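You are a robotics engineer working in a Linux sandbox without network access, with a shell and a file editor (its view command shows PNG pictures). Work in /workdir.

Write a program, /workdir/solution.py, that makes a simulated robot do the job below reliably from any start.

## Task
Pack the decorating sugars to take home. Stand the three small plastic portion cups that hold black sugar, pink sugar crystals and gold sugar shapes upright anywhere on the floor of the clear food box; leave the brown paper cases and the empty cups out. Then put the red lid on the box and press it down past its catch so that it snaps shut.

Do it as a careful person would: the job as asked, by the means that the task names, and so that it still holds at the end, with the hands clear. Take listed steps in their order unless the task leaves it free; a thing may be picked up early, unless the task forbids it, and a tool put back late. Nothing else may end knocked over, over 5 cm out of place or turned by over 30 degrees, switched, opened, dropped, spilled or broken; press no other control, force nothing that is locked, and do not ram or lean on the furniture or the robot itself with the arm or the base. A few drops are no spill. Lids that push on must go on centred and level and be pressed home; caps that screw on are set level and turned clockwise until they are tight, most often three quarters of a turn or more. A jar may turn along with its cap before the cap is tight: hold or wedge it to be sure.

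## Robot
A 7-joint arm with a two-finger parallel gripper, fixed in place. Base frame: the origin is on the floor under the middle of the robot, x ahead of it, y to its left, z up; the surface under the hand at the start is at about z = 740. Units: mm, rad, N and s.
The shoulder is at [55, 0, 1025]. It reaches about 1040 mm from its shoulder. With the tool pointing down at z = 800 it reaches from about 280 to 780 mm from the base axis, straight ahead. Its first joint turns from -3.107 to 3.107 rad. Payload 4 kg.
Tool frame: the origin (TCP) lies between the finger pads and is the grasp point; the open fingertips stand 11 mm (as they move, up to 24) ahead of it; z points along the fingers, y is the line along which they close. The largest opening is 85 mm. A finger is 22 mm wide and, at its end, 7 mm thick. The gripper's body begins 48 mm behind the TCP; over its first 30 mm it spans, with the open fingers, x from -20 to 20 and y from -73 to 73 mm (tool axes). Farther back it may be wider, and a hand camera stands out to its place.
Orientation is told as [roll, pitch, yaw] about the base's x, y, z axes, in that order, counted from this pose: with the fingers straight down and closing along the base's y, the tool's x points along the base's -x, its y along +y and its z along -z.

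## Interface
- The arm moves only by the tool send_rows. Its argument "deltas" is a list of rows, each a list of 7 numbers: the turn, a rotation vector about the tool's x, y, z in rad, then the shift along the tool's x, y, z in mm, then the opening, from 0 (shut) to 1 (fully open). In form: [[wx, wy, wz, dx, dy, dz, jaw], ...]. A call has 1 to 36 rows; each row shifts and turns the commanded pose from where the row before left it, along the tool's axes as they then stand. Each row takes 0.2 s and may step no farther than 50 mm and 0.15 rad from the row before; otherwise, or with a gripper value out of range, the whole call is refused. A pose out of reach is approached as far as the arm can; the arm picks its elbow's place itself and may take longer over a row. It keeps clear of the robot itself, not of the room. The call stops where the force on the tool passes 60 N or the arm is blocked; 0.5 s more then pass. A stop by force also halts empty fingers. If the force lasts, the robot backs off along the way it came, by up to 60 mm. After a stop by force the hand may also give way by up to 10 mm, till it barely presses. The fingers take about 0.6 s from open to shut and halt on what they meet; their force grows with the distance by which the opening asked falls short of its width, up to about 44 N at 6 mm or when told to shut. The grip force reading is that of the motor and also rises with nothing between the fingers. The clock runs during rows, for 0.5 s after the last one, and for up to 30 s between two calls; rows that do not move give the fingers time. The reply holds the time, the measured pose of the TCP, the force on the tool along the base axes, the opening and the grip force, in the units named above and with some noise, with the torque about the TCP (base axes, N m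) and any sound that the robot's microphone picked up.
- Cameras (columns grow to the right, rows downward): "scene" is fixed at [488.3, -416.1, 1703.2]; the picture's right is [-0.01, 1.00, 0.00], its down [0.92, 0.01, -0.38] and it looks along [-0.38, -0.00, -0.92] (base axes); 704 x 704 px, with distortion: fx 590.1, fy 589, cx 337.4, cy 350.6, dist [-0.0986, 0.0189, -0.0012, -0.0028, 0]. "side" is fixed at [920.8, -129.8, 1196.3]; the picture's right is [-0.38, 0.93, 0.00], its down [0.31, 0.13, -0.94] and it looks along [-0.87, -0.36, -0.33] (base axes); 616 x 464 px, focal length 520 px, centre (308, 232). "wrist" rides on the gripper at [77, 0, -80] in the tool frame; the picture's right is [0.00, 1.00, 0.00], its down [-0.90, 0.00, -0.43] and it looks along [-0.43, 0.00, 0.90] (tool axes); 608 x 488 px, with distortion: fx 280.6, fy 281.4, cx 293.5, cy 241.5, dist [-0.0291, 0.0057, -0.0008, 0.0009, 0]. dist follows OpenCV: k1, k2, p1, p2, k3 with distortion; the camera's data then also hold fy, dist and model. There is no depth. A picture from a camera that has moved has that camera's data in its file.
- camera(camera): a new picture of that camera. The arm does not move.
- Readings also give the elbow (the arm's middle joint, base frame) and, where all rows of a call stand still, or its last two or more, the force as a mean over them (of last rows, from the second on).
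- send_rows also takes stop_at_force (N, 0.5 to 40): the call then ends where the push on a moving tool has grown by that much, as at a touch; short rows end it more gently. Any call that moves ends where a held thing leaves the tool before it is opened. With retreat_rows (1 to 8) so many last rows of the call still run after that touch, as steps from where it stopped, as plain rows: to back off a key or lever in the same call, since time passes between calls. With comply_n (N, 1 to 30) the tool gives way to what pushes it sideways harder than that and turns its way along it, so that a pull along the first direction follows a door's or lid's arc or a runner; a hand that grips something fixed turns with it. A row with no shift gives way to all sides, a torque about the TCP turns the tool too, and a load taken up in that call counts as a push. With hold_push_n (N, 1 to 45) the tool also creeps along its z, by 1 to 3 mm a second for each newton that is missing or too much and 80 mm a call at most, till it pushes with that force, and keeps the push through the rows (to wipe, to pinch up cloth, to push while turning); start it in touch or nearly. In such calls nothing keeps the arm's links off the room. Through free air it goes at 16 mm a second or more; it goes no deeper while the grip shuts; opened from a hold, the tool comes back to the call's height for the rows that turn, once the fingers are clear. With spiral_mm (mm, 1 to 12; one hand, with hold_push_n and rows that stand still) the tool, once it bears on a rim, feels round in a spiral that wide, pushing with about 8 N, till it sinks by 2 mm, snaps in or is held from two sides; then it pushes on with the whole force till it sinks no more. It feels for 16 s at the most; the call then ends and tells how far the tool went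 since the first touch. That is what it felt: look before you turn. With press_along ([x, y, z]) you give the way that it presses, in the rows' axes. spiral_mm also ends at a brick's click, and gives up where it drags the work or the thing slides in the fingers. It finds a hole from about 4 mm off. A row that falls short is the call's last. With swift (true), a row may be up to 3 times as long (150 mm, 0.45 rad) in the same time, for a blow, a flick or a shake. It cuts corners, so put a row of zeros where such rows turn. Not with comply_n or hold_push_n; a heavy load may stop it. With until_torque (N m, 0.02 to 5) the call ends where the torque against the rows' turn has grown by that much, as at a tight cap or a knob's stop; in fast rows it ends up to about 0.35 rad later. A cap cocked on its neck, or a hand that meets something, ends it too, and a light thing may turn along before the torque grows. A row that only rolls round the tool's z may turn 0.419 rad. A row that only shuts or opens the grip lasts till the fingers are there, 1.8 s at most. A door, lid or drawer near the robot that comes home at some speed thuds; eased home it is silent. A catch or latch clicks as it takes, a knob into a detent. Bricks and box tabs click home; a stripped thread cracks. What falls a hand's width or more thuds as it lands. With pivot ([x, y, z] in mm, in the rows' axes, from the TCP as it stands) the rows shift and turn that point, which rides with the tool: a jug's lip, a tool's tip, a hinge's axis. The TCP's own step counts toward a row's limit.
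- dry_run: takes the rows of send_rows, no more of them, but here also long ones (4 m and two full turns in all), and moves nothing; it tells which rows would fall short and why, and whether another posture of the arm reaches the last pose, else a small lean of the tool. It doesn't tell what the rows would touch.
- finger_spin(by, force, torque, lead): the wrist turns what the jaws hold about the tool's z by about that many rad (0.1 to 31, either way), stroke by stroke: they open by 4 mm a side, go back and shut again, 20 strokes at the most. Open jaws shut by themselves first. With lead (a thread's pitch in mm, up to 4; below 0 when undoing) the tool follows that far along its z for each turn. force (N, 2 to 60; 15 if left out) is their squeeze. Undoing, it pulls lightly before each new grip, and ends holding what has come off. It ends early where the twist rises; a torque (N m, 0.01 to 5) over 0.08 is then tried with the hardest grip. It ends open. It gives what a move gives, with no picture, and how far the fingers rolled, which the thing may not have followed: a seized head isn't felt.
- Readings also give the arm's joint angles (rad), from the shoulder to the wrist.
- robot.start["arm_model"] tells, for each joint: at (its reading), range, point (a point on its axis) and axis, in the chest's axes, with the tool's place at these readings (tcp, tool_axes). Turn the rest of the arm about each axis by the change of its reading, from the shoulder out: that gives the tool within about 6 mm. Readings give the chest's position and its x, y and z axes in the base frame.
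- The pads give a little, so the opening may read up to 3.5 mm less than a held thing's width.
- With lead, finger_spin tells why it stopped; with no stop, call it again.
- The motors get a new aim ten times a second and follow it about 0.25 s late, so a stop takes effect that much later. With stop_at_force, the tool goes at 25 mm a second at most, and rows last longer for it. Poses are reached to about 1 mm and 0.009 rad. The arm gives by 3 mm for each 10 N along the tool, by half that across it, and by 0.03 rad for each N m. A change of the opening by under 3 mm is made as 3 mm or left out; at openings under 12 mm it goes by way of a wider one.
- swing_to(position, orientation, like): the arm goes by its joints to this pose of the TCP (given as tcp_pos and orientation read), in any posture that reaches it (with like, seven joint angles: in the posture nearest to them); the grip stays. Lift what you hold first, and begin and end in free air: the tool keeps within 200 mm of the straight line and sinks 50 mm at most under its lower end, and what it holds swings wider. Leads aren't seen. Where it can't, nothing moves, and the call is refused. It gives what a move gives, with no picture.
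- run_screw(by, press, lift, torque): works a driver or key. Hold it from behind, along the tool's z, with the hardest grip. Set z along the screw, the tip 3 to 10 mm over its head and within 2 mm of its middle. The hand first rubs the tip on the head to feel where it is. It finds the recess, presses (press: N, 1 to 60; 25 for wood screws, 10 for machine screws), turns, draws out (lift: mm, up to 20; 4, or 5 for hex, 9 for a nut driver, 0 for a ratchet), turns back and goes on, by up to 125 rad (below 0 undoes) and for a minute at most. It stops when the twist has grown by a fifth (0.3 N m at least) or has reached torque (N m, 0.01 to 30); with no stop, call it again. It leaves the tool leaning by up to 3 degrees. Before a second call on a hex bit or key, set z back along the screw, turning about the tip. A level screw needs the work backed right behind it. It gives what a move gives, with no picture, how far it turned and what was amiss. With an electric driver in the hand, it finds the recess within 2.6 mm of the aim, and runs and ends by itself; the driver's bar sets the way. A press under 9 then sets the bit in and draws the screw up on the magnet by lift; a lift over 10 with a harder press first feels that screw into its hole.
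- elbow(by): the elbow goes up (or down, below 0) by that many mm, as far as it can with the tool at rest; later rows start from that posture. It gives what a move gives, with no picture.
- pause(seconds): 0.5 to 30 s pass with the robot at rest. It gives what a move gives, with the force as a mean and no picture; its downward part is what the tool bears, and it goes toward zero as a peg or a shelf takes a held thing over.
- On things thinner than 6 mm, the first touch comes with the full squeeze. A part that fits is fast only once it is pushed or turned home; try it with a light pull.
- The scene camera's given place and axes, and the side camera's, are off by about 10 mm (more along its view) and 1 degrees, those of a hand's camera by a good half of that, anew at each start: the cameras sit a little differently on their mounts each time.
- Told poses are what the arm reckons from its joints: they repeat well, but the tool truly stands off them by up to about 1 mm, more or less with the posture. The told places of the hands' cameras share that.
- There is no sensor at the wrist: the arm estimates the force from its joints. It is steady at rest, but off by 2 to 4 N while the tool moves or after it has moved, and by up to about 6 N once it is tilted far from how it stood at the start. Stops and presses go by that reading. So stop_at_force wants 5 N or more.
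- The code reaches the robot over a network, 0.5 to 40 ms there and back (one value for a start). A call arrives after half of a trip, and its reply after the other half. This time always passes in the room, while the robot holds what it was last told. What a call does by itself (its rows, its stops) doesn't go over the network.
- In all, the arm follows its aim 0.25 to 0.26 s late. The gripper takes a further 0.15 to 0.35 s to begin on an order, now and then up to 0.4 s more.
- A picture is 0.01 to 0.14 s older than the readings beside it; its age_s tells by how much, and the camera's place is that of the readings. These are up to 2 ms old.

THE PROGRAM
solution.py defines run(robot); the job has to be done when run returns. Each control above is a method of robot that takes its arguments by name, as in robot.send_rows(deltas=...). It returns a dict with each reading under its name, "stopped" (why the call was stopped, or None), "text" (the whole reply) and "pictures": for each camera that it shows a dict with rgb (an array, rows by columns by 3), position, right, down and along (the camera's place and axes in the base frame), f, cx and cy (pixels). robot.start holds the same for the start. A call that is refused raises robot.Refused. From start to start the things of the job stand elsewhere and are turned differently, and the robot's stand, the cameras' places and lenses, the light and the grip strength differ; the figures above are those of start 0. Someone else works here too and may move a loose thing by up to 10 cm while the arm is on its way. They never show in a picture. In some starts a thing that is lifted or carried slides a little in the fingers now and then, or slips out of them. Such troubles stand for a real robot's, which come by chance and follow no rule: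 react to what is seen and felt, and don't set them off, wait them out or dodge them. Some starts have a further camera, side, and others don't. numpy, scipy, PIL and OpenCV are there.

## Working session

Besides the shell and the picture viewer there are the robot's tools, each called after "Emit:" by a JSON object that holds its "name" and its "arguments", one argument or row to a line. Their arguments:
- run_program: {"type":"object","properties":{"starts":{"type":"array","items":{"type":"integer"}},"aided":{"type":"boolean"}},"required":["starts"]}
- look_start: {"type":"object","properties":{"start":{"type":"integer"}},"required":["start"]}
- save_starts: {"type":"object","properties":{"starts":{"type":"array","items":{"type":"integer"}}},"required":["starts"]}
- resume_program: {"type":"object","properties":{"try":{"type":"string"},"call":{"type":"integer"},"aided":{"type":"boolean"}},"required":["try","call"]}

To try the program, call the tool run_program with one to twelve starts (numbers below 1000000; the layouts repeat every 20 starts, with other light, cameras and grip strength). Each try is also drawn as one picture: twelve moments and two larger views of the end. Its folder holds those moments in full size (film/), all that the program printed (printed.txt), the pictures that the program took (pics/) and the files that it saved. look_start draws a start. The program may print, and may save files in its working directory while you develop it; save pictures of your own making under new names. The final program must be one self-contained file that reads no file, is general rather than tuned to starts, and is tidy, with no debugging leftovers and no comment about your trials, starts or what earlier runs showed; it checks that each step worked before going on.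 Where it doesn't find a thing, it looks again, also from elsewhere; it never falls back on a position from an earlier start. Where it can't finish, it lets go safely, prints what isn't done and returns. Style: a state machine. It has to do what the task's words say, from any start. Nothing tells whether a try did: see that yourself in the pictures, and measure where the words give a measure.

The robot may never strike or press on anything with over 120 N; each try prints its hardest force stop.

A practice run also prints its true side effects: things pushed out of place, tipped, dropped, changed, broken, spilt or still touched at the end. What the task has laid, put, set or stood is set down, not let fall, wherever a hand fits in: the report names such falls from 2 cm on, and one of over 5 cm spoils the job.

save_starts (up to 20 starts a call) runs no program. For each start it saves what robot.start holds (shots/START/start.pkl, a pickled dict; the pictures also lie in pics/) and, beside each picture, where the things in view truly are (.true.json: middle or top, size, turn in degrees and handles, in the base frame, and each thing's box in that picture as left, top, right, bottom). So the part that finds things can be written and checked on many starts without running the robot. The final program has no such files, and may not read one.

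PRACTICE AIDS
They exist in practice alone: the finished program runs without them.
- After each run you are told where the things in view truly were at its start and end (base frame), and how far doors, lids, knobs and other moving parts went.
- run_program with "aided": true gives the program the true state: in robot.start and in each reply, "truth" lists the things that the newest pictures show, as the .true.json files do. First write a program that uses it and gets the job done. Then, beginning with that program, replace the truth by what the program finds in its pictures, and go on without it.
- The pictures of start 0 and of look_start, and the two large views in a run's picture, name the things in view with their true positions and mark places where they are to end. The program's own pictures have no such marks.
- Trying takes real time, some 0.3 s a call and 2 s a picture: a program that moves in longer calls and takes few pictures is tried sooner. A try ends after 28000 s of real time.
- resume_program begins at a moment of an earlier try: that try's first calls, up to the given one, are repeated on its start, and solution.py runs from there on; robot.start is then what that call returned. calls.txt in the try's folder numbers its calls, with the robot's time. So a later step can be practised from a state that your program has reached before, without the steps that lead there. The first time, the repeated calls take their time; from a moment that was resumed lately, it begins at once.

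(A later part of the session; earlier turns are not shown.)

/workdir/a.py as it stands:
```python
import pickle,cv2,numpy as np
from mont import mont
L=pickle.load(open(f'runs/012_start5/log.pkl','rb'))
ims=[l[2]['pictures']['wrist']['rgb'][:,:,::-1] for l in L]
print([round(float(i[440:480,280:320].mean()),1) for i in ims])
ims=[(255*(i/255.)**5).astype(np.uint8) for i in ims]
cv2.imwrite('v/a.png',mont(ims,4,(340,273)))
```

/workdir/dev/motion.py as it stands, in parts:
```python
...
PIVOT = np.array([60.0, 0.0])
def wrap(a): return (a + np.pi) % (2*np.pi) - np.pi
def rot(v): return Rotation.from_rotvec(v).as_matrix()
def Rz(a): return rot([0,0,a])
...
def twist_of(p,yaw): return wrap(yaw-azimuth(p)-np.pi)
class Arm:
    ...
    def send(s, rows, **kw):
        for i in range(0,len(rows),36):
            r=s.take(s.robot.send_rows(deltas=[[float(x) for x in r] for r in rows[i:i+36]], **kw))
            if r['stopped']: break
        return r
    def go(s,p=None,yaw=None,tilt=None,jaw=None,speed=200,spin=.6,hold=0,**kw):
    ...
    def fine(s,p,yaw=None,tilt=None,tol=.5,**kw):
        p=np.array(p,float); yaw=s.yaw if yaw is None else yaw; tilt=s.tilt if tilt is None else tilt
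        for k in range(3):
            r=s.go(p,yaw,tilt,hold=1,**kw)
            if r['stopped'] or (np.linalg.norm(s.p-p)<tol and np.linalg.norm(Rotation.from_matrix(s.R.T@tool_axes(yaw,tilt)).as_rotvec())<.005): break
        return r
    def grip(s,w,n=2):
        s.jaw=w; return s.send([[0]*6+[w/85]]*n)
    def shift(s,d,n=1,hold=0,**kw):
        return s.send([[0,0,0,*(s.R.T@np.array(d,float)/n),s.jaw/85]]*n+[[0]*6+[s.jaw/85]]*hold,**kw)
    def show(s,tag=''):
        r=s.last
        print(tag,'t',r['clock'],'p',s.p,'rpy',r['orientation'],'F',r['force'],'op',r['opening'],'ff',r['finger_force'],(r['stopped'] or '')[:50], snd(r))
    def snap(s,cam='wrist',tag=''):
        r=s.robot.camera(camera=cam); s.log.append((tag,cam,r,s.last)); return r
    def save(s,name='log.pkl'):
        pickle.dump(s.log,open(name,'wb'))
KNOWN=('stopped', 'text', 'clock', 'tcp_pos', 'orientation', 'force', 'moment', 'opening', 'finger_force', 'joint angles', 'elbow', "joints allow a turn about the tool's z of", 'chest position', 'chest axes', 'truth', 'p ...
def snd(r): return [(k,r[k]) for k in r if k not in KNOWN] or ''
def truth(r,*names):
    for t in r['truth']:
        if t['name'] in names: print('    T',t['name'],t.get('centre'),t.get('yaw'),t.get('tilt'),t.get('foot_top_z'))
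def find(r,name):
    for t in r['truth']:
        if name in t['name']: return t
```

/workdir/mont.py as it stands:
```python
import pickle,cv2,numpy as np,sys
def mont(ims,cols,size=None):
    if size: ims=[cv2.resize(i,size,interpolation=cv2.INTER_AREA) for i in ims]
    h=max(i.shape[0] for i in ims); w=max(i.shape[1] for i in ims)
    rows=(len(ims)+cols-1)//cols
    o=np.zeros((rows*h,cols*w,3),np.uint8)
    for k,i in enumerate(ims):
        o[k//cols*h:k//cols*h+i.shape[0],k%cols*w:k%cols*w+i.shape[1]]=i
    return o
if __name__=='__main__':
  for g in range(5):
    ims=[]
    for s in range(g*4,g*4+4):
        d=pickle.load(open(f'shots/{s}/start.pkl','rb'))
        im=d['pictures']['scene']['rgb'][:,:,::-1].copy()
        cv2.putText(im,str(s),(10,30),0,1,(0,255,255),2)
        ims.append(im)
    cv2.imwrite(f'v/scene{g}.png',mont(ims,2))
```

```bash
cd /workdir && sed -i 's/runs\/012/runs\/013/' a.py && python3 a.py
```

```text
[64.4, 64.2, 59.1, 61.6, 47.5, 62.0, 60.5, 63.4, 61.6, 62.0, 69.7, 60.0]
```

View /workdir/v/a.png

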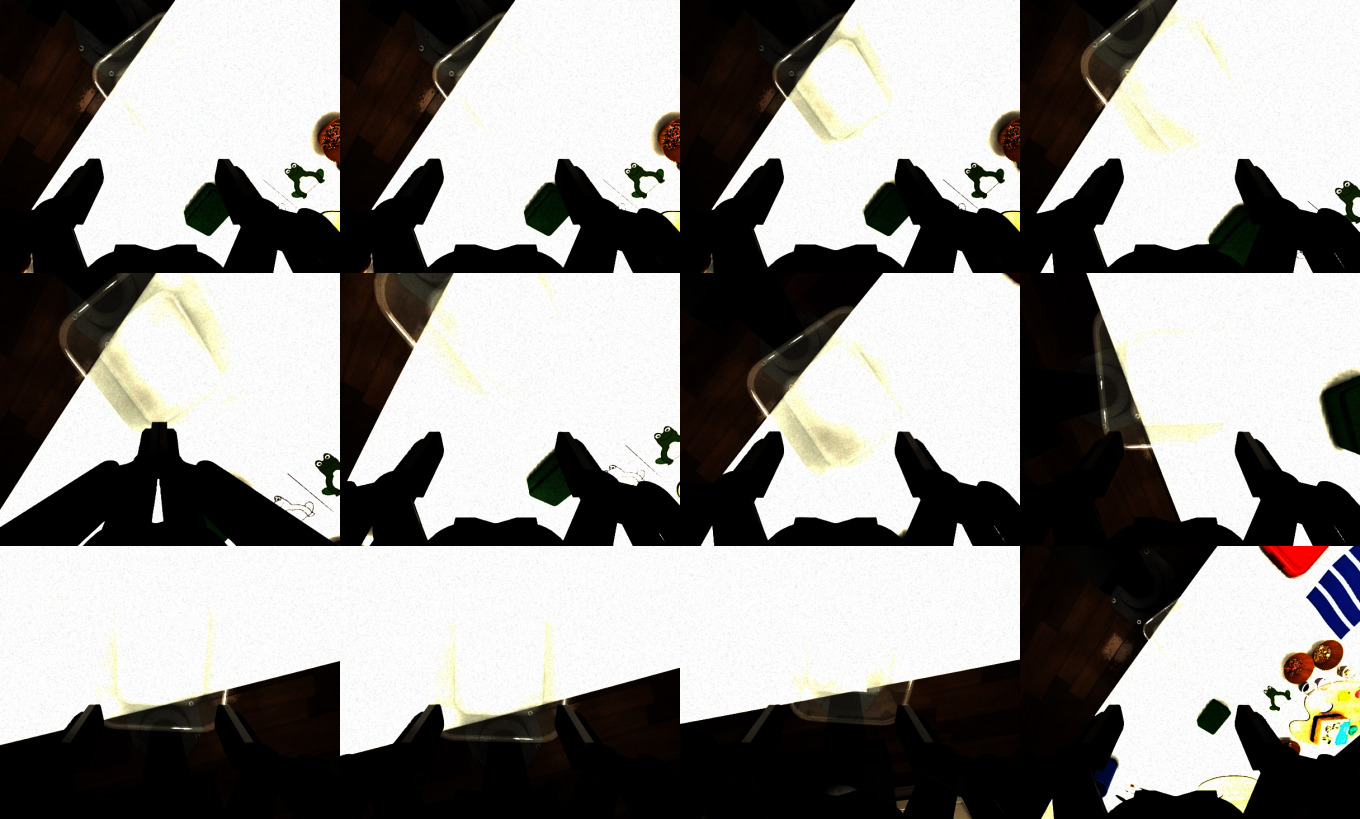

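```bash
cd /workdir && cat >> dev/motion.py <<'EOF'
def pose(R,p):
    T=np.eye(4); T[:3,:3]=R; T[:3,3]=p; return T
def trans(*p): return pose(np.eye(3),p)
def here(a): return pose(a.R,a.p)
def follow(a,Ts,speed=60,spin=.25,hold=1,**kw):
    P,R=a.p,a.R; rows=[]
    for T in Ts:
        d=T[:3,3]-P; w=Rotation.from_matrix(R.T@T[:3,:3]).as_rotvec()
        n=max(1,int(np.ceil(max(np.linalg.norm(d)/speed,np.linalg.norm(w)/spin)/.2)))
        for k in range(n):
            rows.append([*(w/n),*(R.T@d/n),a.jaw/85]); R=R@rot(w/n)
        P=T[:3,3]
    return a.send(rows+[[0]*6+[a.jaw/85]]*hold,**kw)
EOF
cat > dev/e12.py <<'EOF'
ERR=[(4,4,2),(-4,4,-2),(4,-5,-3),(-4,-3,3),(0,7,0),(0,0,0)]
def run(robot):
    a=Arm(robot); S=robot.start
    pk=find(S,'pink sugar'); b=find(S,'take-home')
    ly=np.radians(pk['yaw']); lc=np.array(pk['centre'])+Rz(ly-np.pi/2)@[-345,217,0]; lc[2]=0
    by=np.radians(b['yaw']); bc=np.array(b['centre']); bc[2]=0
    e=ERR[int(abs(bc[0])*7)%5]; print('ERR',e)
    best=None
    for s1 in (0,np.pi):
        for s2 in (0,np.pi):
            g1=lc+Rz(ly+s1)@[-79,0,0]; g2=bc+Rz(by+s2)@[-79,0,0]
            for f in (np.pi/2,-np.pi/2):
                y1=ly+s1+f; y2=by+s2+f
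                sc=max(abs(twist_of(g1,y1)),abs(twist_of(g2,y2)))+10*(min(np.hypot(*(g1[:2]-PIVOT)),np.hypot(*(g2[:2]-PIVOT)))<250)
                if best is None or sc<best[0]: best=(sc,g1,y1,g2,y2,ly+s1,by+s2)
    _,g1,y1,g2,y2,ly,by=best
    Z=lambda z:np.array([0,0,z])
    a.go(g1+Z(950),y1,0,jaw=26)
    a.fine(g1+Z(797),y1,0)
    a.shift([0,0,-14],10,stop_at_force=5); a.show('down')
    a.grip(0); a.show('shut'); a.snap(tag='shut')
    hold=np.linalg.inv(pose(Rz(ly),lc+Z(767)))@here(a)
    a.go(g1+Z(900),speed=40); a.show('up'); a.snap(tag='up')
    a.go(g2+Z(900),y2,0,speed=80,spin=.3); a.show('over')
    if a.last['opening']<3: return
    B=pose(Rz(by+np.radians(e[2])),bc+Rz(by)@[e[0],e[1],0]+Z(808))
    def at(over,up,th): return B@trans(83+over,0,up)@pose(rot([0,th,0]),[0,0,0])@trans(-83,0,8)@hold
    th=.21
    follow(a,[at(20,30,th)]);truth(a.snap(tag='tilt'),'lid','take-home box')
    follow(a,[at(20,3,th)],speed=30); a.show('low'); truth(a.snap(),'lid','take-home box');a.snap('side')
    follow(a,[at(-8,3,th)],speed=20); a.show('pulled'); truth(a.snap(),'lid','take-home box');a.snap('side')
    follow(a,[at(-7.5,3,t) for t in np.linspace(th,0,8)],speed=30,hold=2); a.show('level'); truth(a.snap(),'lid','take-home box');a.snap('side')
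    a.shift([0,0,-6],5,stop_at_force=5); a.show('seat')
    c=(here(a)@np.linalg.inv(hold))[:3,3]*[1,1,0]
    a.grip(26); a.go(a.p+Z(70)); truth(a.snap(),'lid','take-home box');a.snap('side')
    a.go(c+Z(860),jaw=0)
    a.shift([0,0,-40],20,stop_at_force=5); a.show('touch')
    for k in range(14):
        r=a.shift([0,0,-1.5],1,2); print(a.p[2],r['force'][2],snd(r),end='; ')
        if r['force'][2]>45 or r['stopped'] or snd(r): break
    print()
    a.go(c+Z(900),jaw=85); truth(a.snap(),'lid','take-home box');a.snap('side')
    a.save()
EOF
cat dev/motion.py dev/e12.py > solution.py
```

```text
(no output)
```

Emit:
{"name": "run_program", "arguments": {
  "starts": [1,7,3],
  "aided": true
}}

```text
start 1: the program ran to its end; ended at 49 s after 38 calls; force stops 0; side effects: none; picture: runs/014_start1/film.png
truly, at the start (base frame, mm): portion cup of black sugar middle [647.0, -67.0, 755.0], turned 90.0 degrees; box top [327.0, -37.0, 744.0], turned -49.0 degrees; portion cup of pink sugar crystals middle [675.0, -27.0, 755.0], turned 90.0 degrees; portion cup of gold sugar shapes middle [674.0, 182.0, 755.0], turned -172.0 degrees; take-home box middle [327.0, -37.0, 774.0], turned -49.0 degrees; table sponge middle [487.0, -315.0, 756.0]; frog pattern card middle [605.0, -200.0, 740.0], its own corners [[675.0, -308.0, 740.0], [676.0, -92.0, 740.0], [536.0, -92.0, 740.0], [535.0, -308.0, 740.0]], 100% lying open
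truly, at the end (base frame, mm): portion cup of black sugar middle [647.0, -67.0, 755.0], turned 90.0 degrees; box top [332.0, -52.0, 744.0], turned -50.0 degrees; portion cup of pink sugar crystals middle [675.0, -27.0, 755.0], turned 90.0 degrees; portion cup of gold sugar shapes middle [674.0, 182.0, 755.0], turned -172.0 degrees; take-home box middle [332.0, -52.0, 774.0], turned -50.0 degrees; lid middle [332.0, -52.0, 806.0], turned 130.0 degrees; baking case of rainbow sprinkles middle [574.0, -47.0, 755.0], turned 90.0 degrees; baking case of sugar pearls middle [612.0, 33.0, 755.0], turned 90.0 degrees; table sponge middle [487.0, -315.0, 756.0]; frog pattern card middle [605.0, -200.0, 740.0], its own corners [[675.0, -308.0, 740.0], [676.0, -92.0, 740.0], [536.0, -92.0, 740.0], [535.0, -308.0, 740.0]], 100% lying open; wiping cloth middle [542.0, 188.0, 741.0], its own corners [[626.0, 98.0, 742.0], [631.0, 267.0, 742.0], [463.0, 274.0, 741.0], [458.0, 105.0, 741.0]], 100% lying open
ERR (0, 7, 0)
down t 12.6 p [329.7 110.8 786.9] rpy [0.0, 0.0, -3.138] F [-0.6, 1.5, 1.1] op 25.6 ff 0.0 stopped in row 10: the force on the tool changed b [('stopped in row 10', "the force on the tool changed by as much as was asked; the commanded pose now lies on the row's line, as far along as the tool got")]
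shut t 14.1 p [329.7 111.  787.5] rpy [0.0, 0.002, -3.138] F [-0.8, 1.4, 1.4] op 12.0 ff 39.6  
up t 18.1 p [330.2 110.6 899.2] rpy [0.002, 0.0, -3.138] F [-0.7, 1.8, -1.9] op 12.0 ff 40.1  
over t 22.0 p [378.3 -97.1 899.6] rpy [-0.002, 0.003, -2.426] F [-0.4, 1.2, -0.9] op 12.0 ff 40.0  
    T take-home box [327.0, -37.0, 774.0] -49.0 0 [740.0, 808.0]
    T lid [308.0, -25.0, 855.0] 131.0 12 [829.0, 882.0]
low t 25.5 p [353.7 -79.3 873.2] rpy [0.206, 0.007, -2.424] F [0.0, 1.4, -0.9] op 12.0 ff 39.4  
    T take-home box [327.0, -37.0, 774.0] -49.0 0 [740.0, 808.0]
    T lid [307.0, -25.0, 828.0] 131.0 12 [802.0, 855.0]
pulled t 27.9 p [ 371.7 -100.1  872.2] rpy [0.213, 0.002, -2.422] F [-0.3, 0.4, 0.6] op 12.0 ff 39.9  
    T take-home box [329.0, -48.0, 774.0] -48.0 0 [740.0, 808.0]
    T lid [325.0, -46.0, 827.0] 131.0 12 [801.0, 853.0]
level t 30.4 p [ 383.1 -110.3  853.3] rpy [0.016, 0.006, -2.424] F [-2.0, -1.9, 30.7] op 12.0 ff 39.7  
    T take-home box [332.0, -50.0, 781.0] -48.0 6 [739.0, 823.0]
    T lid [332.0, -51.0, 823.0] 131.0 1 [812.0, 833.0]
seat t 31.3 p [ 383.9 -110.   852.5] rpy [0.015, 0.007, -2.424] F [-0.1, 0.3, -1.1] op 12.0 ff 39.8 stopped in row 1: the force on the tool changed by [('stopped in row 1', "the force on the tool changed by as much as was asked; the commanded pose now lies on the row's line, as far along as the tool got")]
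    T take-home box [332.0, -52.0, 774.0] -50.0 0 [740.0, 808.0]
    T lid [332.0, -52.0, 808.0] 130.0 0 [799.0, 816.0]
touch t 39.0 p [333.3 -50.7 836.4] rpy [-0.003, 0.009, -2.424] F [-0.7, 1.1, 1.2] op 0.0 ff 30.4 stopped in row 15: the force on the tool changed b [('stopped in row 15', "the force on the tool changed by as much as was asked; the commanded pose now lies on the row's line, as far along as the tool got")]
836.2 2.9 ; 836.1 8.3 ; 836.0 11.8 ; 835.6 17.3 ; 835.5 20.2 ; 835.5 23.2 ; 834.5 26.2 [('heard', 'snap')]; 
    T take-home box [332.0, -52.0, 774.0] -50.0 0 [740.0, 808.0]
    T lid [332.0, -52.0, 806.0] 130.0 0 [798.0, 815.0]

start 7: the program ran to its end; ended at 58 s after 44 calls; force stops 0; side effects: none; picture: runs/014_start7/film.png
truly, at the start (base frame, mm): portion cup of black sugar middle [603.0, -155.0, 755.0], turned -104.0 degrees; box top [433.0, -93.0, 744.0], turned 174.0 degrees; portion cup of pink sugar crystals middle [775.0, -27.0, 755.0], turned 90.0 degrees; portion cup of gold sugar shapes middle [823.0, 49.0, 755.0], turned 93.0 degrees; take-home box middle [433.0, -93.0, 774.0], turned 174.0 degrees; lid middle [430.0, 190.0, 758.0], turned 90.0 degrees; teaspoon middle [430.0, 535.0, 747.0], turned -180.0 degrees; teaspoon middle [412.0, 571.0, 747.0], turned 178.0 degrees; wiping cloth middle [642.0, 188.0, 741.0], its own corners [[726.0, 98.0, 742.0], [731.0, 267.0, 742.0], [563.0, 274.0, 741.0], [558.0, 105.0, 741.0]], 100% lying open; teaspoon middle [434.0, 607.0, 747.0], turned 176.0 degrees
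truly, at the end (base frame, mm): portion cup of black sugar middle [603.0, -155.0, 755.0], turned -104.0 degrees; box top [404.0, -85.0, 744.0], turned 172.0 degrees; portion cup of pink sugar crystals middle [775.0, -27.0, 755.0], turned 90.0 degrees; portion cup of gold sugar shapes middle [823.0, 49.0, 755.0], turned 93.0 degrees; take-home box middle [404.0, -85.0, 774.0], turned 172.0 degrees; lid middle [404.0, -85.0, 808.0], turned -8.0 degrees; baking case of rainbow sprinkles middle [674.0, -47.0, 755.0], turned 90.0 degrees; table sponge middle [587.0, -315.0, 756.0]; frog pattern card middle [705.0, -200.0, 740.0], its own corners [[775.0, -308.0, 740.0], [776.0, -92.0, 740.0], [636.0, -92.0, 740.0], [635.0, -308.0, 740.0]], 100% lying open; baking case of sugar pearls middle [712.0, 33.0, 755.0], turned 90.0 degrees; wiping cloth middle [642.0, 188.0, 741.0], its own corners [[726.0, 98.0, 742.0], [731.0, 267.0, 742.0], [563.0, 274.0, 741.0], [558.0, 105.0, 741.0]], 100% lying open
ERR (-4, 4, -2)
down t 12.6 p [430.4 110.6 786.5] rpy [0.002, -0.005, 3.14] F [0.7, -2.5, 1.5] op 25.5 ff 0.1 stopped in row 9: the force on the tool changed by [('stopped in row 9', "the force on the tool changed by as much as was asked; the commanded pose now lies on the row's line, as far along as the tool got")]
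shut t 14.1 p [430.3 110.6 787.2] rpy [0.002, -0.003, 3.14] F [1.1, -1.8, 1.9] op 11.9 ff 22.9  
up t 18.1 p [430.6 110.8 899. ] rpy [0.004, -0.005, 3.14] F [0.3, -2.0, -1.8] op 11.9 ff 23.0  
over t 24.7 p [354.2 -85.2 897.9] rpy [0.002, 0.002, 1.463] F [-0.5, -2.3, -0.6] op 11.9 ff 23.3  
    T take-home box [433.0, -93.0, 774.0] 174.0 0 [740.0, 808.0]
    T lid [450.0, -91.0, 855.0] -8.0 12 [829.0, 881.0]
low t 28.2 p [379.9 -81.3 872.5] rpy [0.211, -0.005, 1.426] F [0.4, -1.2, 0.9] op 11.9 ff 23.1  
    T take-home box [433.0, -93.0, 774.0] 174.0 0 [740.0, 808.0]
    T lid [450.0, -91.0, 828.0] -8.0 12 [802.0, 854.0]
pulled t 30.4 p [352.5 -78.3 872.8] rpy [0.211, -0.005, 1.426] F [1.2, -2.1, -1.1] op 11.9 ff 23.0  
    T take-home box [420.0, -88.0, 774.0] 172.0 0 [740.0, 808.0]
    T lid [423.0, -88.0, 829.0] -8.0 12 [803.0, 854.0]
level t 33.0 p [343.1 -76.8 844.6] rpy [0.0, -0.002, 1.431] F [-2.6, 0.2, 15.3] op 11.9 ff 22.8  
    T take-home box [420.0, -87.0, 774.0] 172.0 0 [740.0, 808.0]
    T lid [421.0, -88.0, 816.0] -8.0 0 [808.0, 824.0]
seat t 34.1 p [343.1 -76.7 844.6] rpy [0.004, 0.0, 1.431] F [-0.2, -0.8, -0.3] op 11.9 ff 22.9 stopped in row 2: the force on the tool changed by [('stopped in row 2', "the force on the tool changed by as much as was asked; the commanded pose now lies on the row's line, as far along as the tool got")]
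    T take-home box [422.0, -88.0, 774.0] 172.0 0 [740.0, 808.0]
    T lid [424.0, -88.0, 812.0] -8.0 4 [797.0, 827.0]
touch t 41.4 p [421.9 -87.1 840.3] rpy [0.004, 0.0, 1.431] F [0.6, -2.6, 2.1] op 0.0 ff 17.9 stopped in row 12: the force on the tool changed b [('stopped in row 12', "the force on the tool changed by as much as was asked; the commanded pose now lies on the row's line, as far along as the tool got")]
840.1 6.1 ; 840.0 8.7 ; 839.9 11.4 ; 839.8 16.3 ; 839.8 19.0 ; 839.4 24.1 ; 839.4 26.5 ; 839.3 29.1 ; 839.3 34.0 ; 839.3 36.6 ; 839.2 41.6 ; 839.2 44.2 ; 839.2 49.2 ; 
    T take-home box [404.0, -85.0, 774.0] 172.0 0 [740.0, 808.0]
    T lid [404.0, -85.0, 808.0] -8.0 0 [799.0, 816.0]

start 3: the program ran to its end; ended at 21 s after 8 calls; force stops 0; side effects: none; picture: runs/014_start3/film.png
truly, at the start (base frame, mm): portion cup of black sugar middle [647.0, -67.0, 755.0], turned 90.0 degrees; box top [320.0, -162.0, 744.0], turned 26.0 degrees; portion cup of pink sugar crystals middle [675.0, -27.0, 755.0], turned 90.0 degrees; portion cup of gold sugar shapes middle [675.0, 141.0, 755.0], turned 5.0 degrees; take-home box middle [320.0, -162.0, 774.0], turned 26.0 degrees; table sponge middle [487.0, -315.0, 756.0]; frog pattern card middle [605.0, -200.0, 740.0], its own corners [[675.0, -308.0, 740.0], [676.0, -92.0, 740.0], [536.0, -92.0, 740.0], [535.0, -308.0, 740.0]], 100% lying open
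truly, at the end (base frame, mm): portion cup of black sugar middle [647.0, -67.0, 755.0], turned 90.0 degrees; box top [320.0, -162.0, 744.0], turned 26.0 degrees; portion cup of pink sugar crystals middle [675.0, -27.0, 755.0], turned 90.0 degrees; portion cup of gold sugar shapes middle [675.0, 141.0, 755.0], turned 5.0 degrees; take-home box middle [320.0, -162.0, 774.0], turned 26.0 degrees; table sponge middle [487.0, -315.0, 756.0]; lid middle [320.0, 154.0, 758.0], turned 84.0 degrees; baking case of rainbow sprinkles middle [574.0, -47.0, 755.0], turned 90.0 degrees; frog pattern card middle [605.0, -200.0, 740.0], its own corners [[675.0, -308.0, 740.0], [676.0, -92.0, 740.0], [536.0, -92.0, 740.0], [535.0, -308.0, 740.0]], 100% lying open
ERR (4, 4, 2)
down t 10.6 p [330.7 111.1 786.8] rpy [-0.002, 0.0, -3.142] F [0.3, -0.2, 0.7] op 26.4 ff 0.1 stopped in row 9: the force on the tool changed by [('stopped in row 9', "the force on the tool changed by as much as was asked; the commanded pose now lies on the row's line, as far along as the tool got")]
shut t 12.1 p [330.8 111.3 787.6] rpy [-0.002, 0.0, -3.142] F [0.6, 0.4, -0.1] op 12.0 ff 23.0  
up t 16.0 p [329.1 111.5 899.1] rpy [-0.002, 0.0, -3.142] F [0.9, -0.7, -2.0] op 0.0 ff 17.5 stopped in row 17: the held thing left the tool; t [('stopped in row 17', 'the held thing left the tool; the commanded pose is now the measured one')]
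over t 21.4 p [ 248.1 -197.   899.3] rpy [-0.003, -0.002, 2.021] F [0.8, -2.1, -1.1] op 0.0 ff 17.0
```

View /workdir/runs/014_start3/film.png

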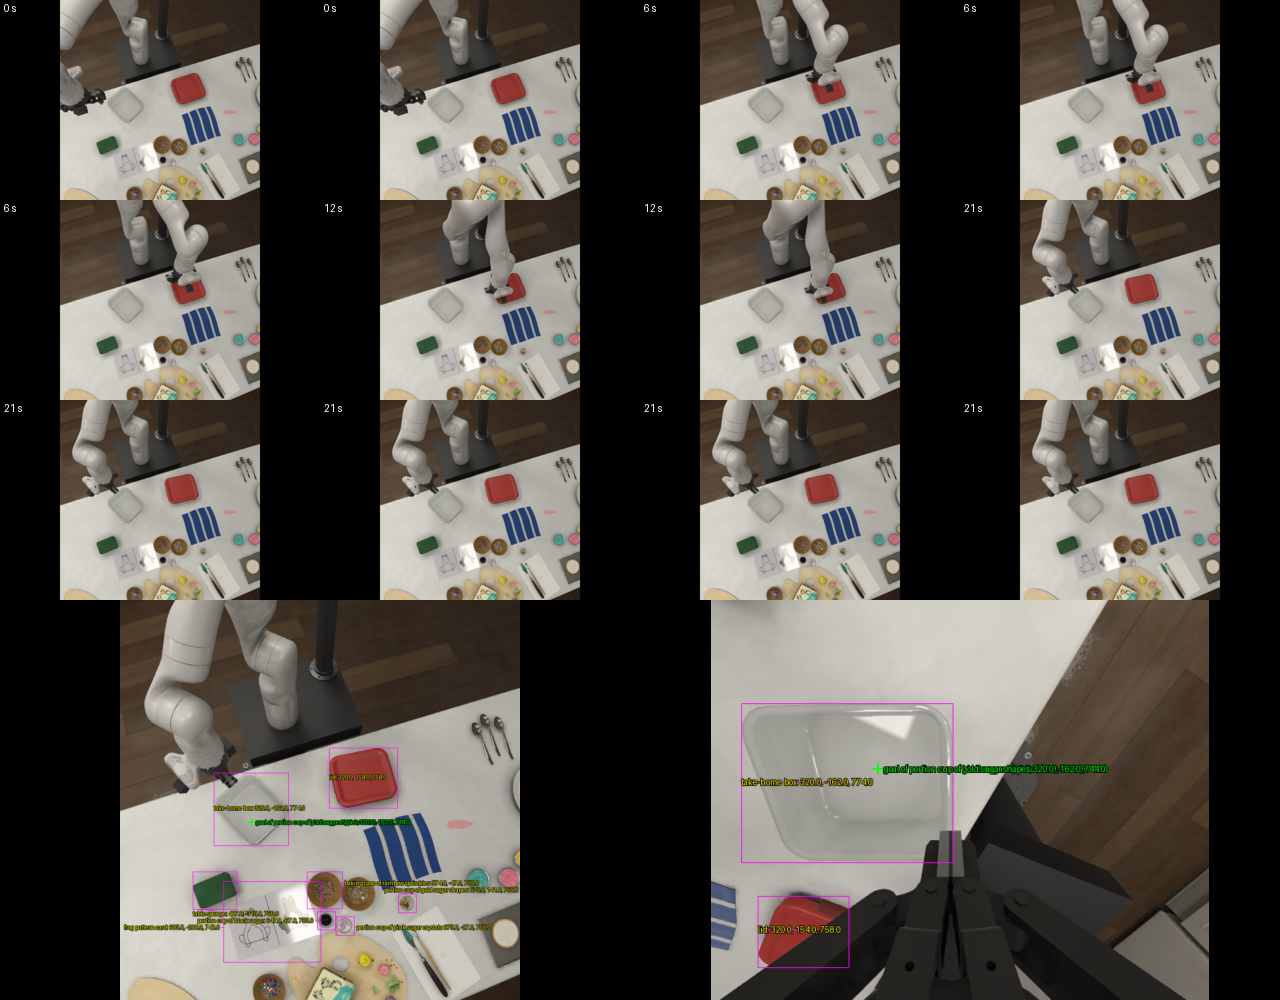

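```bash
cd /workdir && ls runs/014_start7/pics runs/014_start3/pics runs/014_start3/film; cat runs/014_start3/calls.txt | cut -c1-150
```

```text
runs/014_start3/film:
00_0s.png
01_0s.png
02_6s.png
03_6s.png
04_6s.png
05_12s.png
06_12s.png
07_21s.png
08_21s.png
09_21s.png
10_21s.png
11_21s.png

runs/014_start3/pics:
000_scene.json
000_scene.png
000_side.json
000_side.png
000_wrist.json
000_wrist.png
007_wrist.json
007_wrist.png
009_wrist.json
009_wrist.png

runs/014_start7/pics:
000_scene.json
000_scene.png
000_side.json
000_side.png
000_wrist.json
000_wrist.png
009_wrist.json
009_wrist.png
012_wrist.json
012_wrist.png
016_wrist.json
016_wrist.png
018_wrist.json
018_wrist.png
019_side.json
019_side.png
022_wrist.json
022_wrist.png
023_side.json
023_side.png
025_wrist.json
025_wrist.png
026_side.json
026_side.png
031_wrist.json
031_wrist.png
032_side.json
032_side.png
052_wrist.json
052_wrist.png
053_side.json
053_side.png
1 6.4 s send_rows
2 8.3 s send_rows
3 10.6 s send_rows
4 12.1 s send_rows
5 12.2 s camera
6 16.0 s send_rows
7 16.0 s camera
8 21.4 s send_rows
```

```bash
cd /workdir && cat > a.py <<'EOF'
import cv2
from mont import mont
f=['014_start3/pics/007_wrist','014_start3/pics/009_wrist','014_start7/pics/012_wrist','014_start7/pics/016_wrist','014_start7/pics/022_wrist','014_start7/pics/023_side']
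cv2.imwrite('v/a.png',mont([cv2.imread(f'runs/{x}.png') for x in f],3,(500,400)))
EOF
python3 a.py
```

```text
(no output)
```

View /workdir/v/a.png

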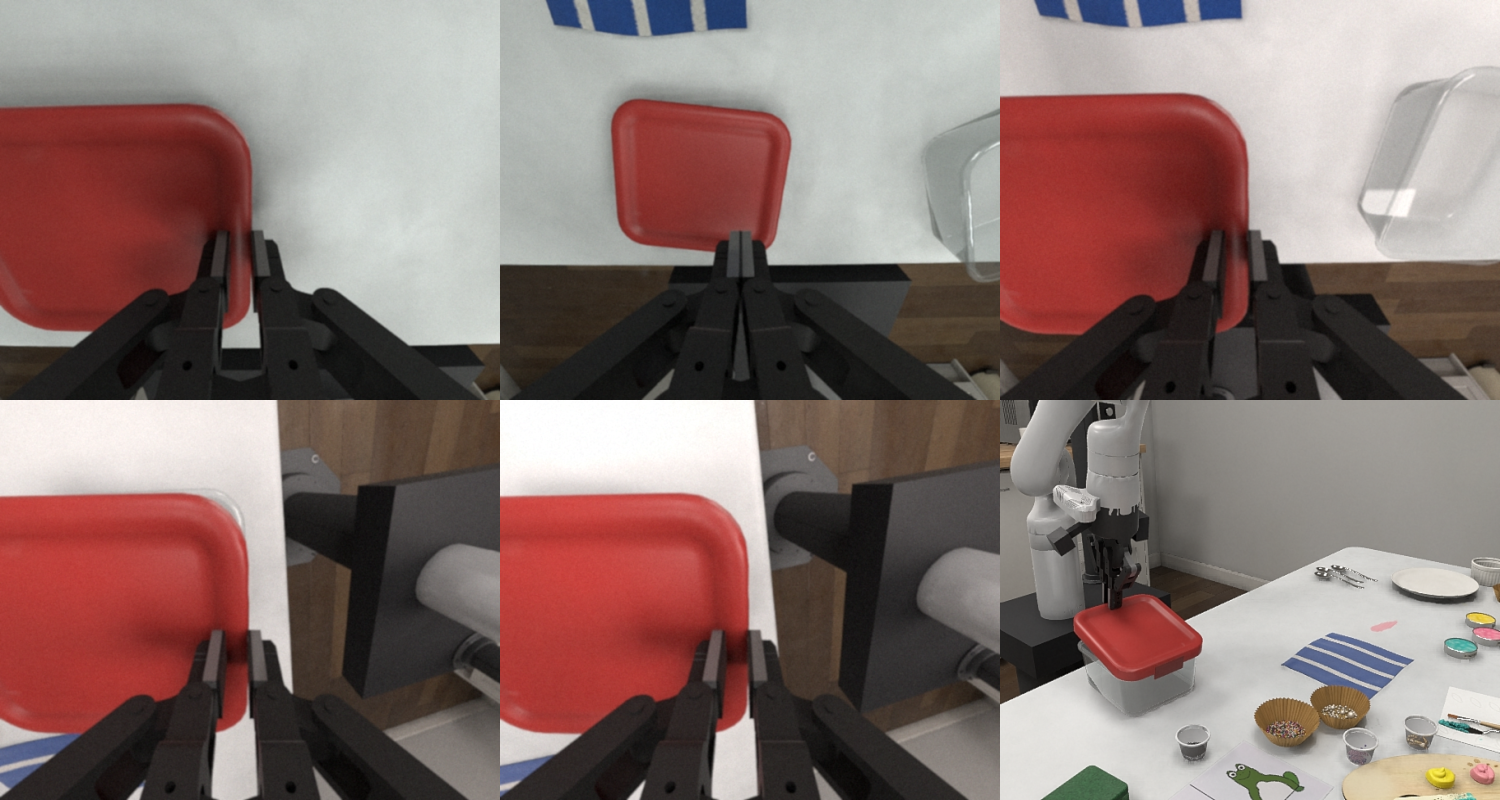

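```bash
cd /workdir && python3 - <<'EOF'
s=open('dev/e12.py').read()
s=s.replace("follow(a,[at(-8,3,th)],speed=20)","follow(a,[at(-4,3,th)],speed=20)")
s=s.replace("[at(-7.5,3,t) for t in np.linspace(th,0,8)]","[at(-10+6*t/th,3,t) for t in np.linspace(th,0,14)]")
s=s.replace("a.grip(0); a.show('shut')","a.shift([0,0,-1.5]); a.grip(0); a.show('shut')")
s=s.replace("truth(a.snap(),'lid','take-home box');a.snap('side')","truth(a.snap(),'lid','take-home box')")
s=s.replace("if r['force'][2]>45 or","if r['force'][2]>45 or a.p[2]>838 or")
open('dev/e12.py','w').write(s)
s=open('dev/motion.py').read()
s=s.replace("if k not in KNOWN]","if k not in KNOWN and not k.startswith('stopped')]")
open('dev/motion.py','w').write(s)
EOF
cat dev/motion.py dev/e12.py > solution.py
```

```text
(no output)
```

Emit:
{"name": "run_program", "arguments": {
  "starts": [1,7,3,12],
  "aided": true
}}

```text
start 1: the program ran to its end; ended at 51 s after 34 calls; force stops 0; side effects: none; picture: runs/015_start1/film.png
truly, at the start (base frame, mm): portion cup of black sugar middle [647.0, -67.0, 755.0], turned 90.0 degrees; box top [327.0, -37.0, 744.0], turned -49.0 degrees; portion cup of pink sugar crystals middle [675.0, -27.0, 755.0], turned 90.0 degrees; portion cup of gold sugar shapes middle [674.0, 182.0, 755.0], turned -172.0 degrees; take-home box middle [327.0, -37.0, 774.0], turned -49.0 degrees; table sponge middle [487.0, -315.0, 756.0]; frog pattern card middle [605.0, -200.0, 740.0], its own corners [[675.0, -308.0, 740.0], [676.0, -92.0, 740.0], [536.0, -92.0, 740.0], [535.0, -308.0, 740.0]], 100% lying open
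truly, at the end (base frame, mm): portion cup of black sugar middle [647.0, -67.0, 755.0], turned 90.0 degrees; portion cup of pink sugar crystals middle [675.0, -27.0, 755.0], turned 90.0 degrees; portion cup of gold sugar shapes middle [674.0, 182.0, 755.0], turned -172.0 degrees; take-home box middle [329.0, -48.0, 774.0], turned -49.0 degrees; lid middle [329.0, -48.0, 806.0], turned 131.0 degrees; baking case of rainbow sprinkles middle [574.0, -47.0, 755.0], turned 90.0 degrees; baking case of sugar pearls middle [612.0, 33.0, 755.0], turned 90.0 degrees; table sponge middle [487.0, -315.0, 756.0]; frog pattern card middle [605.0, -200.0, 740.0], its own corners [[675.0, -308.0, 740.0], [676.0, -92.0, 740.0], [536.0, -92.0, 740.0], [535.0, -308.0, 740.0]], 100% lying open; wiping cloth middle [542.0, 188.0, 741.0], its own corners [[626.0, 98.0, 742.0], [631.0, 267.0, 742.0], [463.0, 274.0, 741.0], [458.0, 105.0, 741.0]], 100% lying open
ERR (0, 7, 0)
down t 12.4 p [329.6 110.4 786.9] rpy [0.0, 0.0, -3.136] F [-0.5, 0.9, 0.2] op 25.6 ff 0.0 stopped in row 9: the force on the tool changed by 
shut t 14.6 p [330.1 111.2 787.2] rpy [-0.002, 0.002, -3.136] F [-1.8, 1.0, 5.0] op 12.0 ff 40.3  
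up t 18.6 p [330.1 111.2 898.3] rpy [0.0, 0.002, -3.136] F [-1.3, 1.8, -1.4] op 12.0 ff 40.2  
over t 22.6 p [377.8 -97.3 899.8] rpy [0.002, 0.0, -2.435] F [-0.4, 1.2, -1.5] op 12.0 ff 39.5  
    T take-home box [327.0, -37.0, 774.0] -49.0 0 [740.0, 808.0]
    T lid [307.0, -25.0, 855.0] 132.0 12 [830.0, 881.0]
low t 26.2 p [354.  -79.1 871.8] rpy [0.209, -0.002, -2.423] F [-0.3, 0.2, 0.3] op 12.0 ff 40.2  
    T take-home box [327.0, -37.0, 774.0] -49.0 0 [740.0, 808.0]
    T lid [307.0, -25.0, 827.0] 131.0 12 [801.0, 853.0]
pulled t 28.2 p [369.6 -97.3 872.8] rpy [0.209, -0.002, -2.414] F [-0.2, -0.1, -0.7] op 12.0 ff 39.5  
    T take-home box [329.0, -47.0, 774.0] -48.0 0 [740.0, 808.0]
    T lid [322.0, -44.0, 828.0] 132.0 12 [802.0, 854.0]
level t 31.9 p [ 380.3 -108.2  839.3] rpy [0.002, 0.002, -2.423] F [0.3, 0.4, -1.1] op 12.0 ff 39.8  
    T take-home box [328.0, -49.0, 774.0] -49.0 0 [740.0, 808.0]
    T lid [328.0, -49.0, 810.0] 131.0 0 [801.0, 819.0]
seat t 33.5 p [ 380.5 -108.   836.5] rpy [0.0, 0.002, -2.423] F [0.1, 0.6, 1.4] op 12.0 ff 40.1 stopped in row 5: the force on the tool changed by 
    T take-home box [328.0, -49.0, 774.0] -49.0 0 [740.0, 808.0]
    T lid [328.0, -48.0, 808.0] 131.0 0 [799.0, 816.0]
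touch t 41.0 p [328.7 -48.2 836.1] rpy [0.0, 0.002, -2.423] F [-0.6, 0.6, 1.4] op 0.0 ff 29.5 stopped in row 14: the force on the tool changed b 
835.9 6.1 ; 836.0 9.2 ; 835.9 12.1 ; 835.8 18.1 ; 835.7 21.1 ; 835.6 23.5 ; 834.3 27.0 [('heard', 'snap')]; 
    T take-home box [329.0, -48.0, 774.0] -49.0 0 [740.0, 808.0]
    T lid [329.0, -48.0, 806.0] 131.0 0 [798.0, 815.0]

start 7: the program ran to its end; ended at 57 s after 37 calls; force stops 0; side effects: none; picture: runs/015_start7/film.png
truly, at the start (base frame, mm): portion cup of black sugar middle [603.0, -155.0, 755.0], turned -104.0 degrees; box top [433.0, -93.0, 744.0], turned 174.0 degrees; portion cup of pink sugar crystals middle [775.0, -27.0, 755.0], turned 90.0 degrees; portion cup of gold sugar shapes middle [823.0, 49.0, 755.0], turned 93.0 degrees; take-home box middle [433.0, -93.0, 774.0], turned 174.0 degrees; lid middle [430.0, 190.0, 758.0], turned 90.0 degrees; teaspoon middle [430.0, 535.0, 747.0], turned -180.0 degrees; teaspoon middle [412.0, 571.0, 747.0], turned 178.0 degrees; wiping cloth middle [642.0, 188.0, 741.0], its own corners [[726.0, 98.0, 742.0], [731.0, 267.0, 742.0], [563.0, 274.0, 741.0], [558.0, 105.0, 741.0]], 100% lying open; teaspoon middle [434.0, 607.0, 747.0], turned 176.0 degrees
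truly, at the end (base frame, mm): portion cup of black sugar middle [603.0, -155.0, 755.0], turned -104.0 degrees; portion cup of pink sugar crystals middle [775.0, -27.0, 755.0], turned 90.0 degrees; portion cup of gold sugar shapes middle [823.0, 49.0, 755.0], turned 93.0 degrees; take-home box middle [417.0, -87.0, 774.0], turned 172.0 degrees; lid middle [417.0, -87.0, 806.0], turned -8.0 degrees; baking case of rainbow sprinkles middle [674.0, -47.0, 755.0], turned 90.0 degrees; table sponge middle [587.0, -315.0, 756.0]; frog pattern card middle [705.0, -200.0, 740.0], its own corners [[775.0, -308.0, 740.0], [776.0, -92.0, 740.0], [636.0, -92.0, 740.0], [635.0, -308.0, 740.0]], 100% lying open; baking case of sugar pearls middle [712.0, 33.0, 755.0], turned 90.0 degrees; wiping cloth middle [642.0, 188.0, 741.0], its own corners [[726.0, 98.0, 742.0], [731.0, 267.0, 742.0], [563.0, 274.0, 741.0], [558.0, 105.0, 741.0]], 100% lying open
ERR (-4, 4, -2)
down t 12.6 p [430.6 111.5 786.2] rpy [-0.003, 0.0, 3.138] F [0.7, -2.9, 1.0] op 25.5 ff 0.0 stopped in row 10: the force on the tool changed b 
shut t 14.7 p [430.7 111.5 786.8] rpy [-0.005, 0.0, 3.138] F [-0.7, -2.7, 4.7] op 11.9 ff 23.3  
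up t 18.7 p [430.3 111.8 896.9] rpy [0.004, -0.002, 3.138] F [0.5, -1.9, -1.1] op 11.9 ff 22.6  
over t 25.2 p [354.6 -84.7 898.9] rpy [0.0, -0.003, 1.47] F [-0.4, -2.7, -1.1] op 11.9 ff 22.9  
    T take-home box [433.0, -93.0, 774.0] 174.0 0 [740.0, 808.0]
    T lid [451.0, -93.0, 854.0] -8.0 12 [828.0, 880.0]
low t 28.8 p [381.1 -82.4 872.1] rpy [0.202, 0.002, 1.424] F [-0.3, -1.6, 1.0] op 11.9 ff 22.8  
    T take-home box [433.0, -93.0, 774.0] 174.0 0 [740.0, 808.0]
    T lid [452.0, -93.0, 828.0] -9.0 12 [802.0, 854.0]
pulled t 31.0 p [357.3 -78.9 872.2] rpy [0.203, 0.002, 1.433] F [1.8, -2.0, 0.0] op 11.9 ff 23.1  
    T take-home box [425.0, -88.0, 774.0] 172.0 0 [740.0, 808.0]
    T lid [428.0, -88.0, 828.0] -8.0 12 [802.0, 854.0]
level t 34.7 p [341.6 -77.2 839. ] rpy [-0.004, -0.002, 1.426] F [0.8, -1.4, -0.9] op 11.9 ff 23.4  
    T take-home box [419.0, -87.0, 774.0] 172.0 0 [740.0, 808.0]
    T lid [419.0, -88.0, 810.0] -8.0 0 [801.0, 819.0]
seat t 36.3 p [341.8 -77.2 836.2] rpy [-0.004, 0.0, 1.426] F [-0.1, -0.8, 0.3] op 11.9 ff 22.8 stopped in row 5: the force on the tool changed by 
    T take-home box [420.0, -88.0, 774.0] 172.0 0 [740.0, 808.0]
    T lid [420.0, -88.0, 808.0] -8.0 0 [799.0, 816.0]
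touch t 43.9 p [418.9 -87.4 835.6] rpy [0.004, -0.003, 1.426] F [0.4, -1.5, 1.1] op 0.0 ff 13.5 stopped in row 14: the force on the tool changed b 
835.5 5.3 ; 835.4 7.9 ; 835.3 10.5 ; 835.2 15.5 ; 835.1 18.2 ; 835.0 23.2 ; 834.9 25.8 ; 834.9 28.5 ; 834.8 33.4 ; 833.8 33.9 [('heard', 'snap')]; 
    T take-home box [417.0, -87.0, 774.0] 172.0 0 [740.0, 808.0]
    T lid [417.0, -87.0, 806.0] -8.0 0 [798.0, 815.0]

start 3: the program ran to its end; ended at 22 s after 11 calls; force stops 0; side effects: none; picture: runs/015_start3/film.png
truly, at the start (base frame, mm): portion cup of black sugar middle [647.0, -67.0, 755.0], turned 90.0 degrees; box top [320.0, -162.0, 744.0], turned 26.0 degrees; portion cup of pink sugar crystals middle [675.0, -27.0, 755.0], turned 90.0 degrees; portion cup of gold sugar shapes middle [675.0, 141.0, 755.0], turned 5.0 degrees; take-home box middle [320.0, -162.0, 774.0], turned 26.0 degrees; table sponge middle [487.0, -315.0, 756.0]; frog pattern card middle [605.0, -200.0, 740.0], its own corners [[675.0, -308.0, 740.0], [676.0, -92.0, 740.0], [536.0, -92.0, 740.0], [535.0, -308.0, 740.0]], 100% lying open
truly, at the end (base frame, mm): portion cup of black sugar middle [647.0, -67.0, 755.0], turned 90.0 degrees; box top [320.0, -162.0, 744.0], turned 26.0 degrees; portion cup of pink sugar crystals middle [675.0, -27.0, 755.0], turned 90.0 degrees; portion cup of gold sugar shapes middle [675.0, 141.0, 755.0], turned 5.0 degrees; take-home box middle [320.0, -162.0, 774.0], turned 26.0 degrees; table sponge middle [487.0, -315.0, 756.0]; baking case of rainbow sprinkles middle [574.0, -47.0, 755.0], turned 90.0 degrees; frog pattern card middle [605.0, -200.0, 740.0], its own corners [[675.0, -308.0, 740.0], [676.0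, -92.0, 740.0], [536.0, -92.0, 740.0], [535.0, -308.0, 740.0]], 100% lying open; lid middle [329.0, 193.0, 758.0], turned 90.0 degrees
ERR (4, 4, 2)
down t 12.9 p [330.2 111.6 786.9] rpy [-0.002, 0.0, -3.14] F [-0.6, 0.0, 0.0] op 26.4 ff 0.1 stopped in row 10: the force on the tool changed b 
shut t 15.1 p [331.  112.2 787.7] rpy [0.002, 0.0, -3.14] F [-1.3, 0.1, 10.6] op 12.0 ff 22.9  
up t 16.8 p [329.9 110.7 823. ] rpy [0.004, 0.0, -3.14] F [0.8, -0.7, -1.1] op 0.0 ff 16.6 stopped in row 7: the held thing left the tool; th 
over t 22.4 p [ 249.2 -197.1  899. ] rpy [-0.004, 0.0, 2.026] F [0.3, 0.1, -0.3] op 0.0 ff 16.5

start 12: the program ran to its end; ended at 44 s after 28 calls; force stops 0; side effects: none; picture: runs/015_start12/film.png
truly, at the start (base frame, mm): portion cup of black sugar middle [148.0, -644.0, 755.0], turned -149.0 degrees; box top [112.0, -484.0, 744.0], turned 140.0 degrees; portion cup of pink sugar crystals middle [387.0, -709.0, 755.0], turned 45.0 degrees; portion cup of gold sugar shapes middle [344.0, -540.0, 755.0], turned 122.0 degrees; take-home box middle [112.0, -484.0, 774.0], turned 140.0 degrees; lid middle [297.0, -311.0, 758.0], turned 45.0 degrees; table sponge middle [51.0, -779.0, 756.0]; baking case of rainbow sprinkles middle [301.0, -651.0, 755.0], turned 45.0 degrees
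truly, at the end (base frame, mm): portion cup of black sugar middle [148.0, -644.0, 755.0], turned -149.0 degrees; box top [108.0, -475.0, 744.0], turned 141.0 degrees; portion cup of pink sugar crystals middle [387.0, -709.0, 755.0], turned 45.0 degrees; portion cup of gold sugar shapes middle [344.0, -540.0, 755.0], turned 122.0 degrees; take-home box middle [108.0, -475.0, 774.0], turned 141.0 degrees; lid middle [109.0, -476.0, 812.0], turned -39.0 degrees; baking case of rainbow sprinkles middle [301.0, -651.0, 755.0], turned 45.0 degrees; table sponge middle [51.0, -779.0, 756.0]; baking case of sugar pearls middle [385.0, -622.0, 755.0], turned 45.0 degrees; frog pattern card middle [216.0, -782.0, 740.0], its own corners [[188.0, -907.0, 740.0], [341.0, -755.0, 740.0], [243.0, -656.0, 740.0], [90.0, -808.0, 740.0]], 100% lying open; wiping cloth middle [445.0, -463.0, 741.0], its own corners [[441.0, -586.0, 742.0], [564.0, -470.0, 742.0], [450.0, -346.0, 741.0], [327.0, -461.0, 741.0]], 100% lying open
ERR (0, 7, 0)
down t 11.3 p [ 240.9 -368.   786. ] rpy [0.0, 0.009, 2.356] F [0.2, -0.3, -2.0] op 26.0 ff 0.2 stopped in row 10: the force on the tool changed b 
shut t 13.3 p [ 241.5 -368.3  786.9] rpy [0.0, 0.009, 2.356] F [-0.2, 1.4, 2.4] op 12.0 ff 38.0  
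up t 17.3 p [ 240.5 -367.5  897.4] rpy [0.0, 0.009, 2.356] F [0.5, -0.1, -1.7] op 12.0 ff 37.6  
over t 23.3 p [  51.5 -432.9  899.4] rpy [0.002, -0.002, 0.873] F [1.4, -1.1, -1.6] op 12.0 ff 37.7  
    T take-home box [112.0, -484.0, 774.0] 140.0 0 [740.0, 808.0]
    T lid [133.0, -493.0, 856.0] -40.0 12 [830.0, 881.0]
low t 26.8 p [  76.9 -447.1  871.2] rpy [0.209, 0.011, 0.874] F [-0.2, -2.0, -0.3] op 12.0 ff 37.6  
    T take-home box [112.0, -484.0, 774.0] 140.0 0 [740.0, 808.0]
    T lid [132.0, -492.0, 827.0] -40.0 12 [802.0, 853.0]
pulled t 28.7 p [  59.3 -432.5  872.9] rpy [0.215, 0.003, 0.874] F [0.9, -1.4, -2.8] op 12.0 ff 38.2  
    T take-home box [109.0, -476.0, 774.0] 140.0 0 [740.0, 808.0]
    T lid [115.0, -477.0, 829.0] -40.0 12 [802.0, 855.0]
level t 32.5 p [  49.3 -424.7  853.2] rpy [-0.006, 0.017, 0.876] F [4.5, 2.3, 27.9] op 12.0 ff 37.9  
    T take-home box [108.0, -475.0, 775.0] 141.0 1 [740.0, 811.0]
    T lid [111.0, -475.0, 821.0] -40.0 3 [809.0, 834.0]
seat t 33.8 p [  48.7 -425.2  852.4] rpy [-0.003, 0.014, 0.876] F [1.4, -2.0, -0.4] op 12.0 ff 38.1 stopped in row 4: the force on the tool changed by 
    T take-home box [108.0, -475.0, 774.0] 141.0 0 [740.0, 808.0]
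    T lid [109.0, -476.0, 812.0] -39.0 4 [797.0, 827.0]
touch t 41.2 p [ 110.  -475.9  839.7] rpy [0.004, 0.019, 0.876] F [-0.3, -2.3, 0.7] op 0.0 ff 30.4 stopped in row 12: the force on the tool changed b 
839.5 3.3 ; 
    T take-home box [108.0, -475.0, 774.0] 141.0 0 [740.0, 808.0]
    T lid [109.0, -476.0, 812.0] -39.0 4 [797.0, 827.0]
```

```bash
cd /workdir && cat > dev/e13.py <<'EOF'
def run(robot):
    a=Arm(robot); S=robot.start
    pk=find(S,'pink sugar')
    ly=np.radians(pk['yaw']); lc=np.array(pk['centre'])+Rz(ly-np.pi/2)@[-345,217,0]; lc[2]=0
    Z=lambda z:np.array([0,0,z])
    g1=lc+Rz(ly)@[-79,0,0]; y1=ly+np.pi/2
    if abs(twist_of(g1,y1))>np.pi/2: y1+=np.pi
    a.go(g1+Z(930),y1,0,jaw=26)
    for k in range(7):
        t=find(a.snap(),'lid'); lc=np.array([*t['centre'][:2],0]); ly+=wrap(2*(np.radians(t['yaw'])-ly))/2
        print('lid',t['centre'],t['yaw'],t['tilt'])
        g1=lc+Rz(ly)@[-79,0,0]; y1+=wrap(2*(ly+np.pi/2-y1))/2
        a.fine(g1+Z(797),y1,0)
        a.shift([0,0,-14],10,stop_at_force=5)
        a.shift([0,0,-1.5]); a.grip(0); a.show('shut')
        for z in (820,870):
            r=a.go(g1+Z(z),speed=40); t=find(a.snap(),'lid'); print('  ',z,a.p[2],r['clock'],r['opening'],t['centre'],t['tilt'])
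            if r['opening']<3: break
        else:
            for d in (60,0):
                r=a.go(g1+Z(870)+[d,0,0],speed=60); t=find(a.snap(),'lid'); print('  ',d,a.p[2],r['clock'],r['opening'],t['centre'],t['tilt'])
                if r['opening']<3: break
            else:
                a.go(g1+Z(790),speed=60)
        a.grip(26); a.go(g1+Z(930))
EOF
cat dev/motion.py dev/e13.py > solution.py
```

```text
(no output)
```

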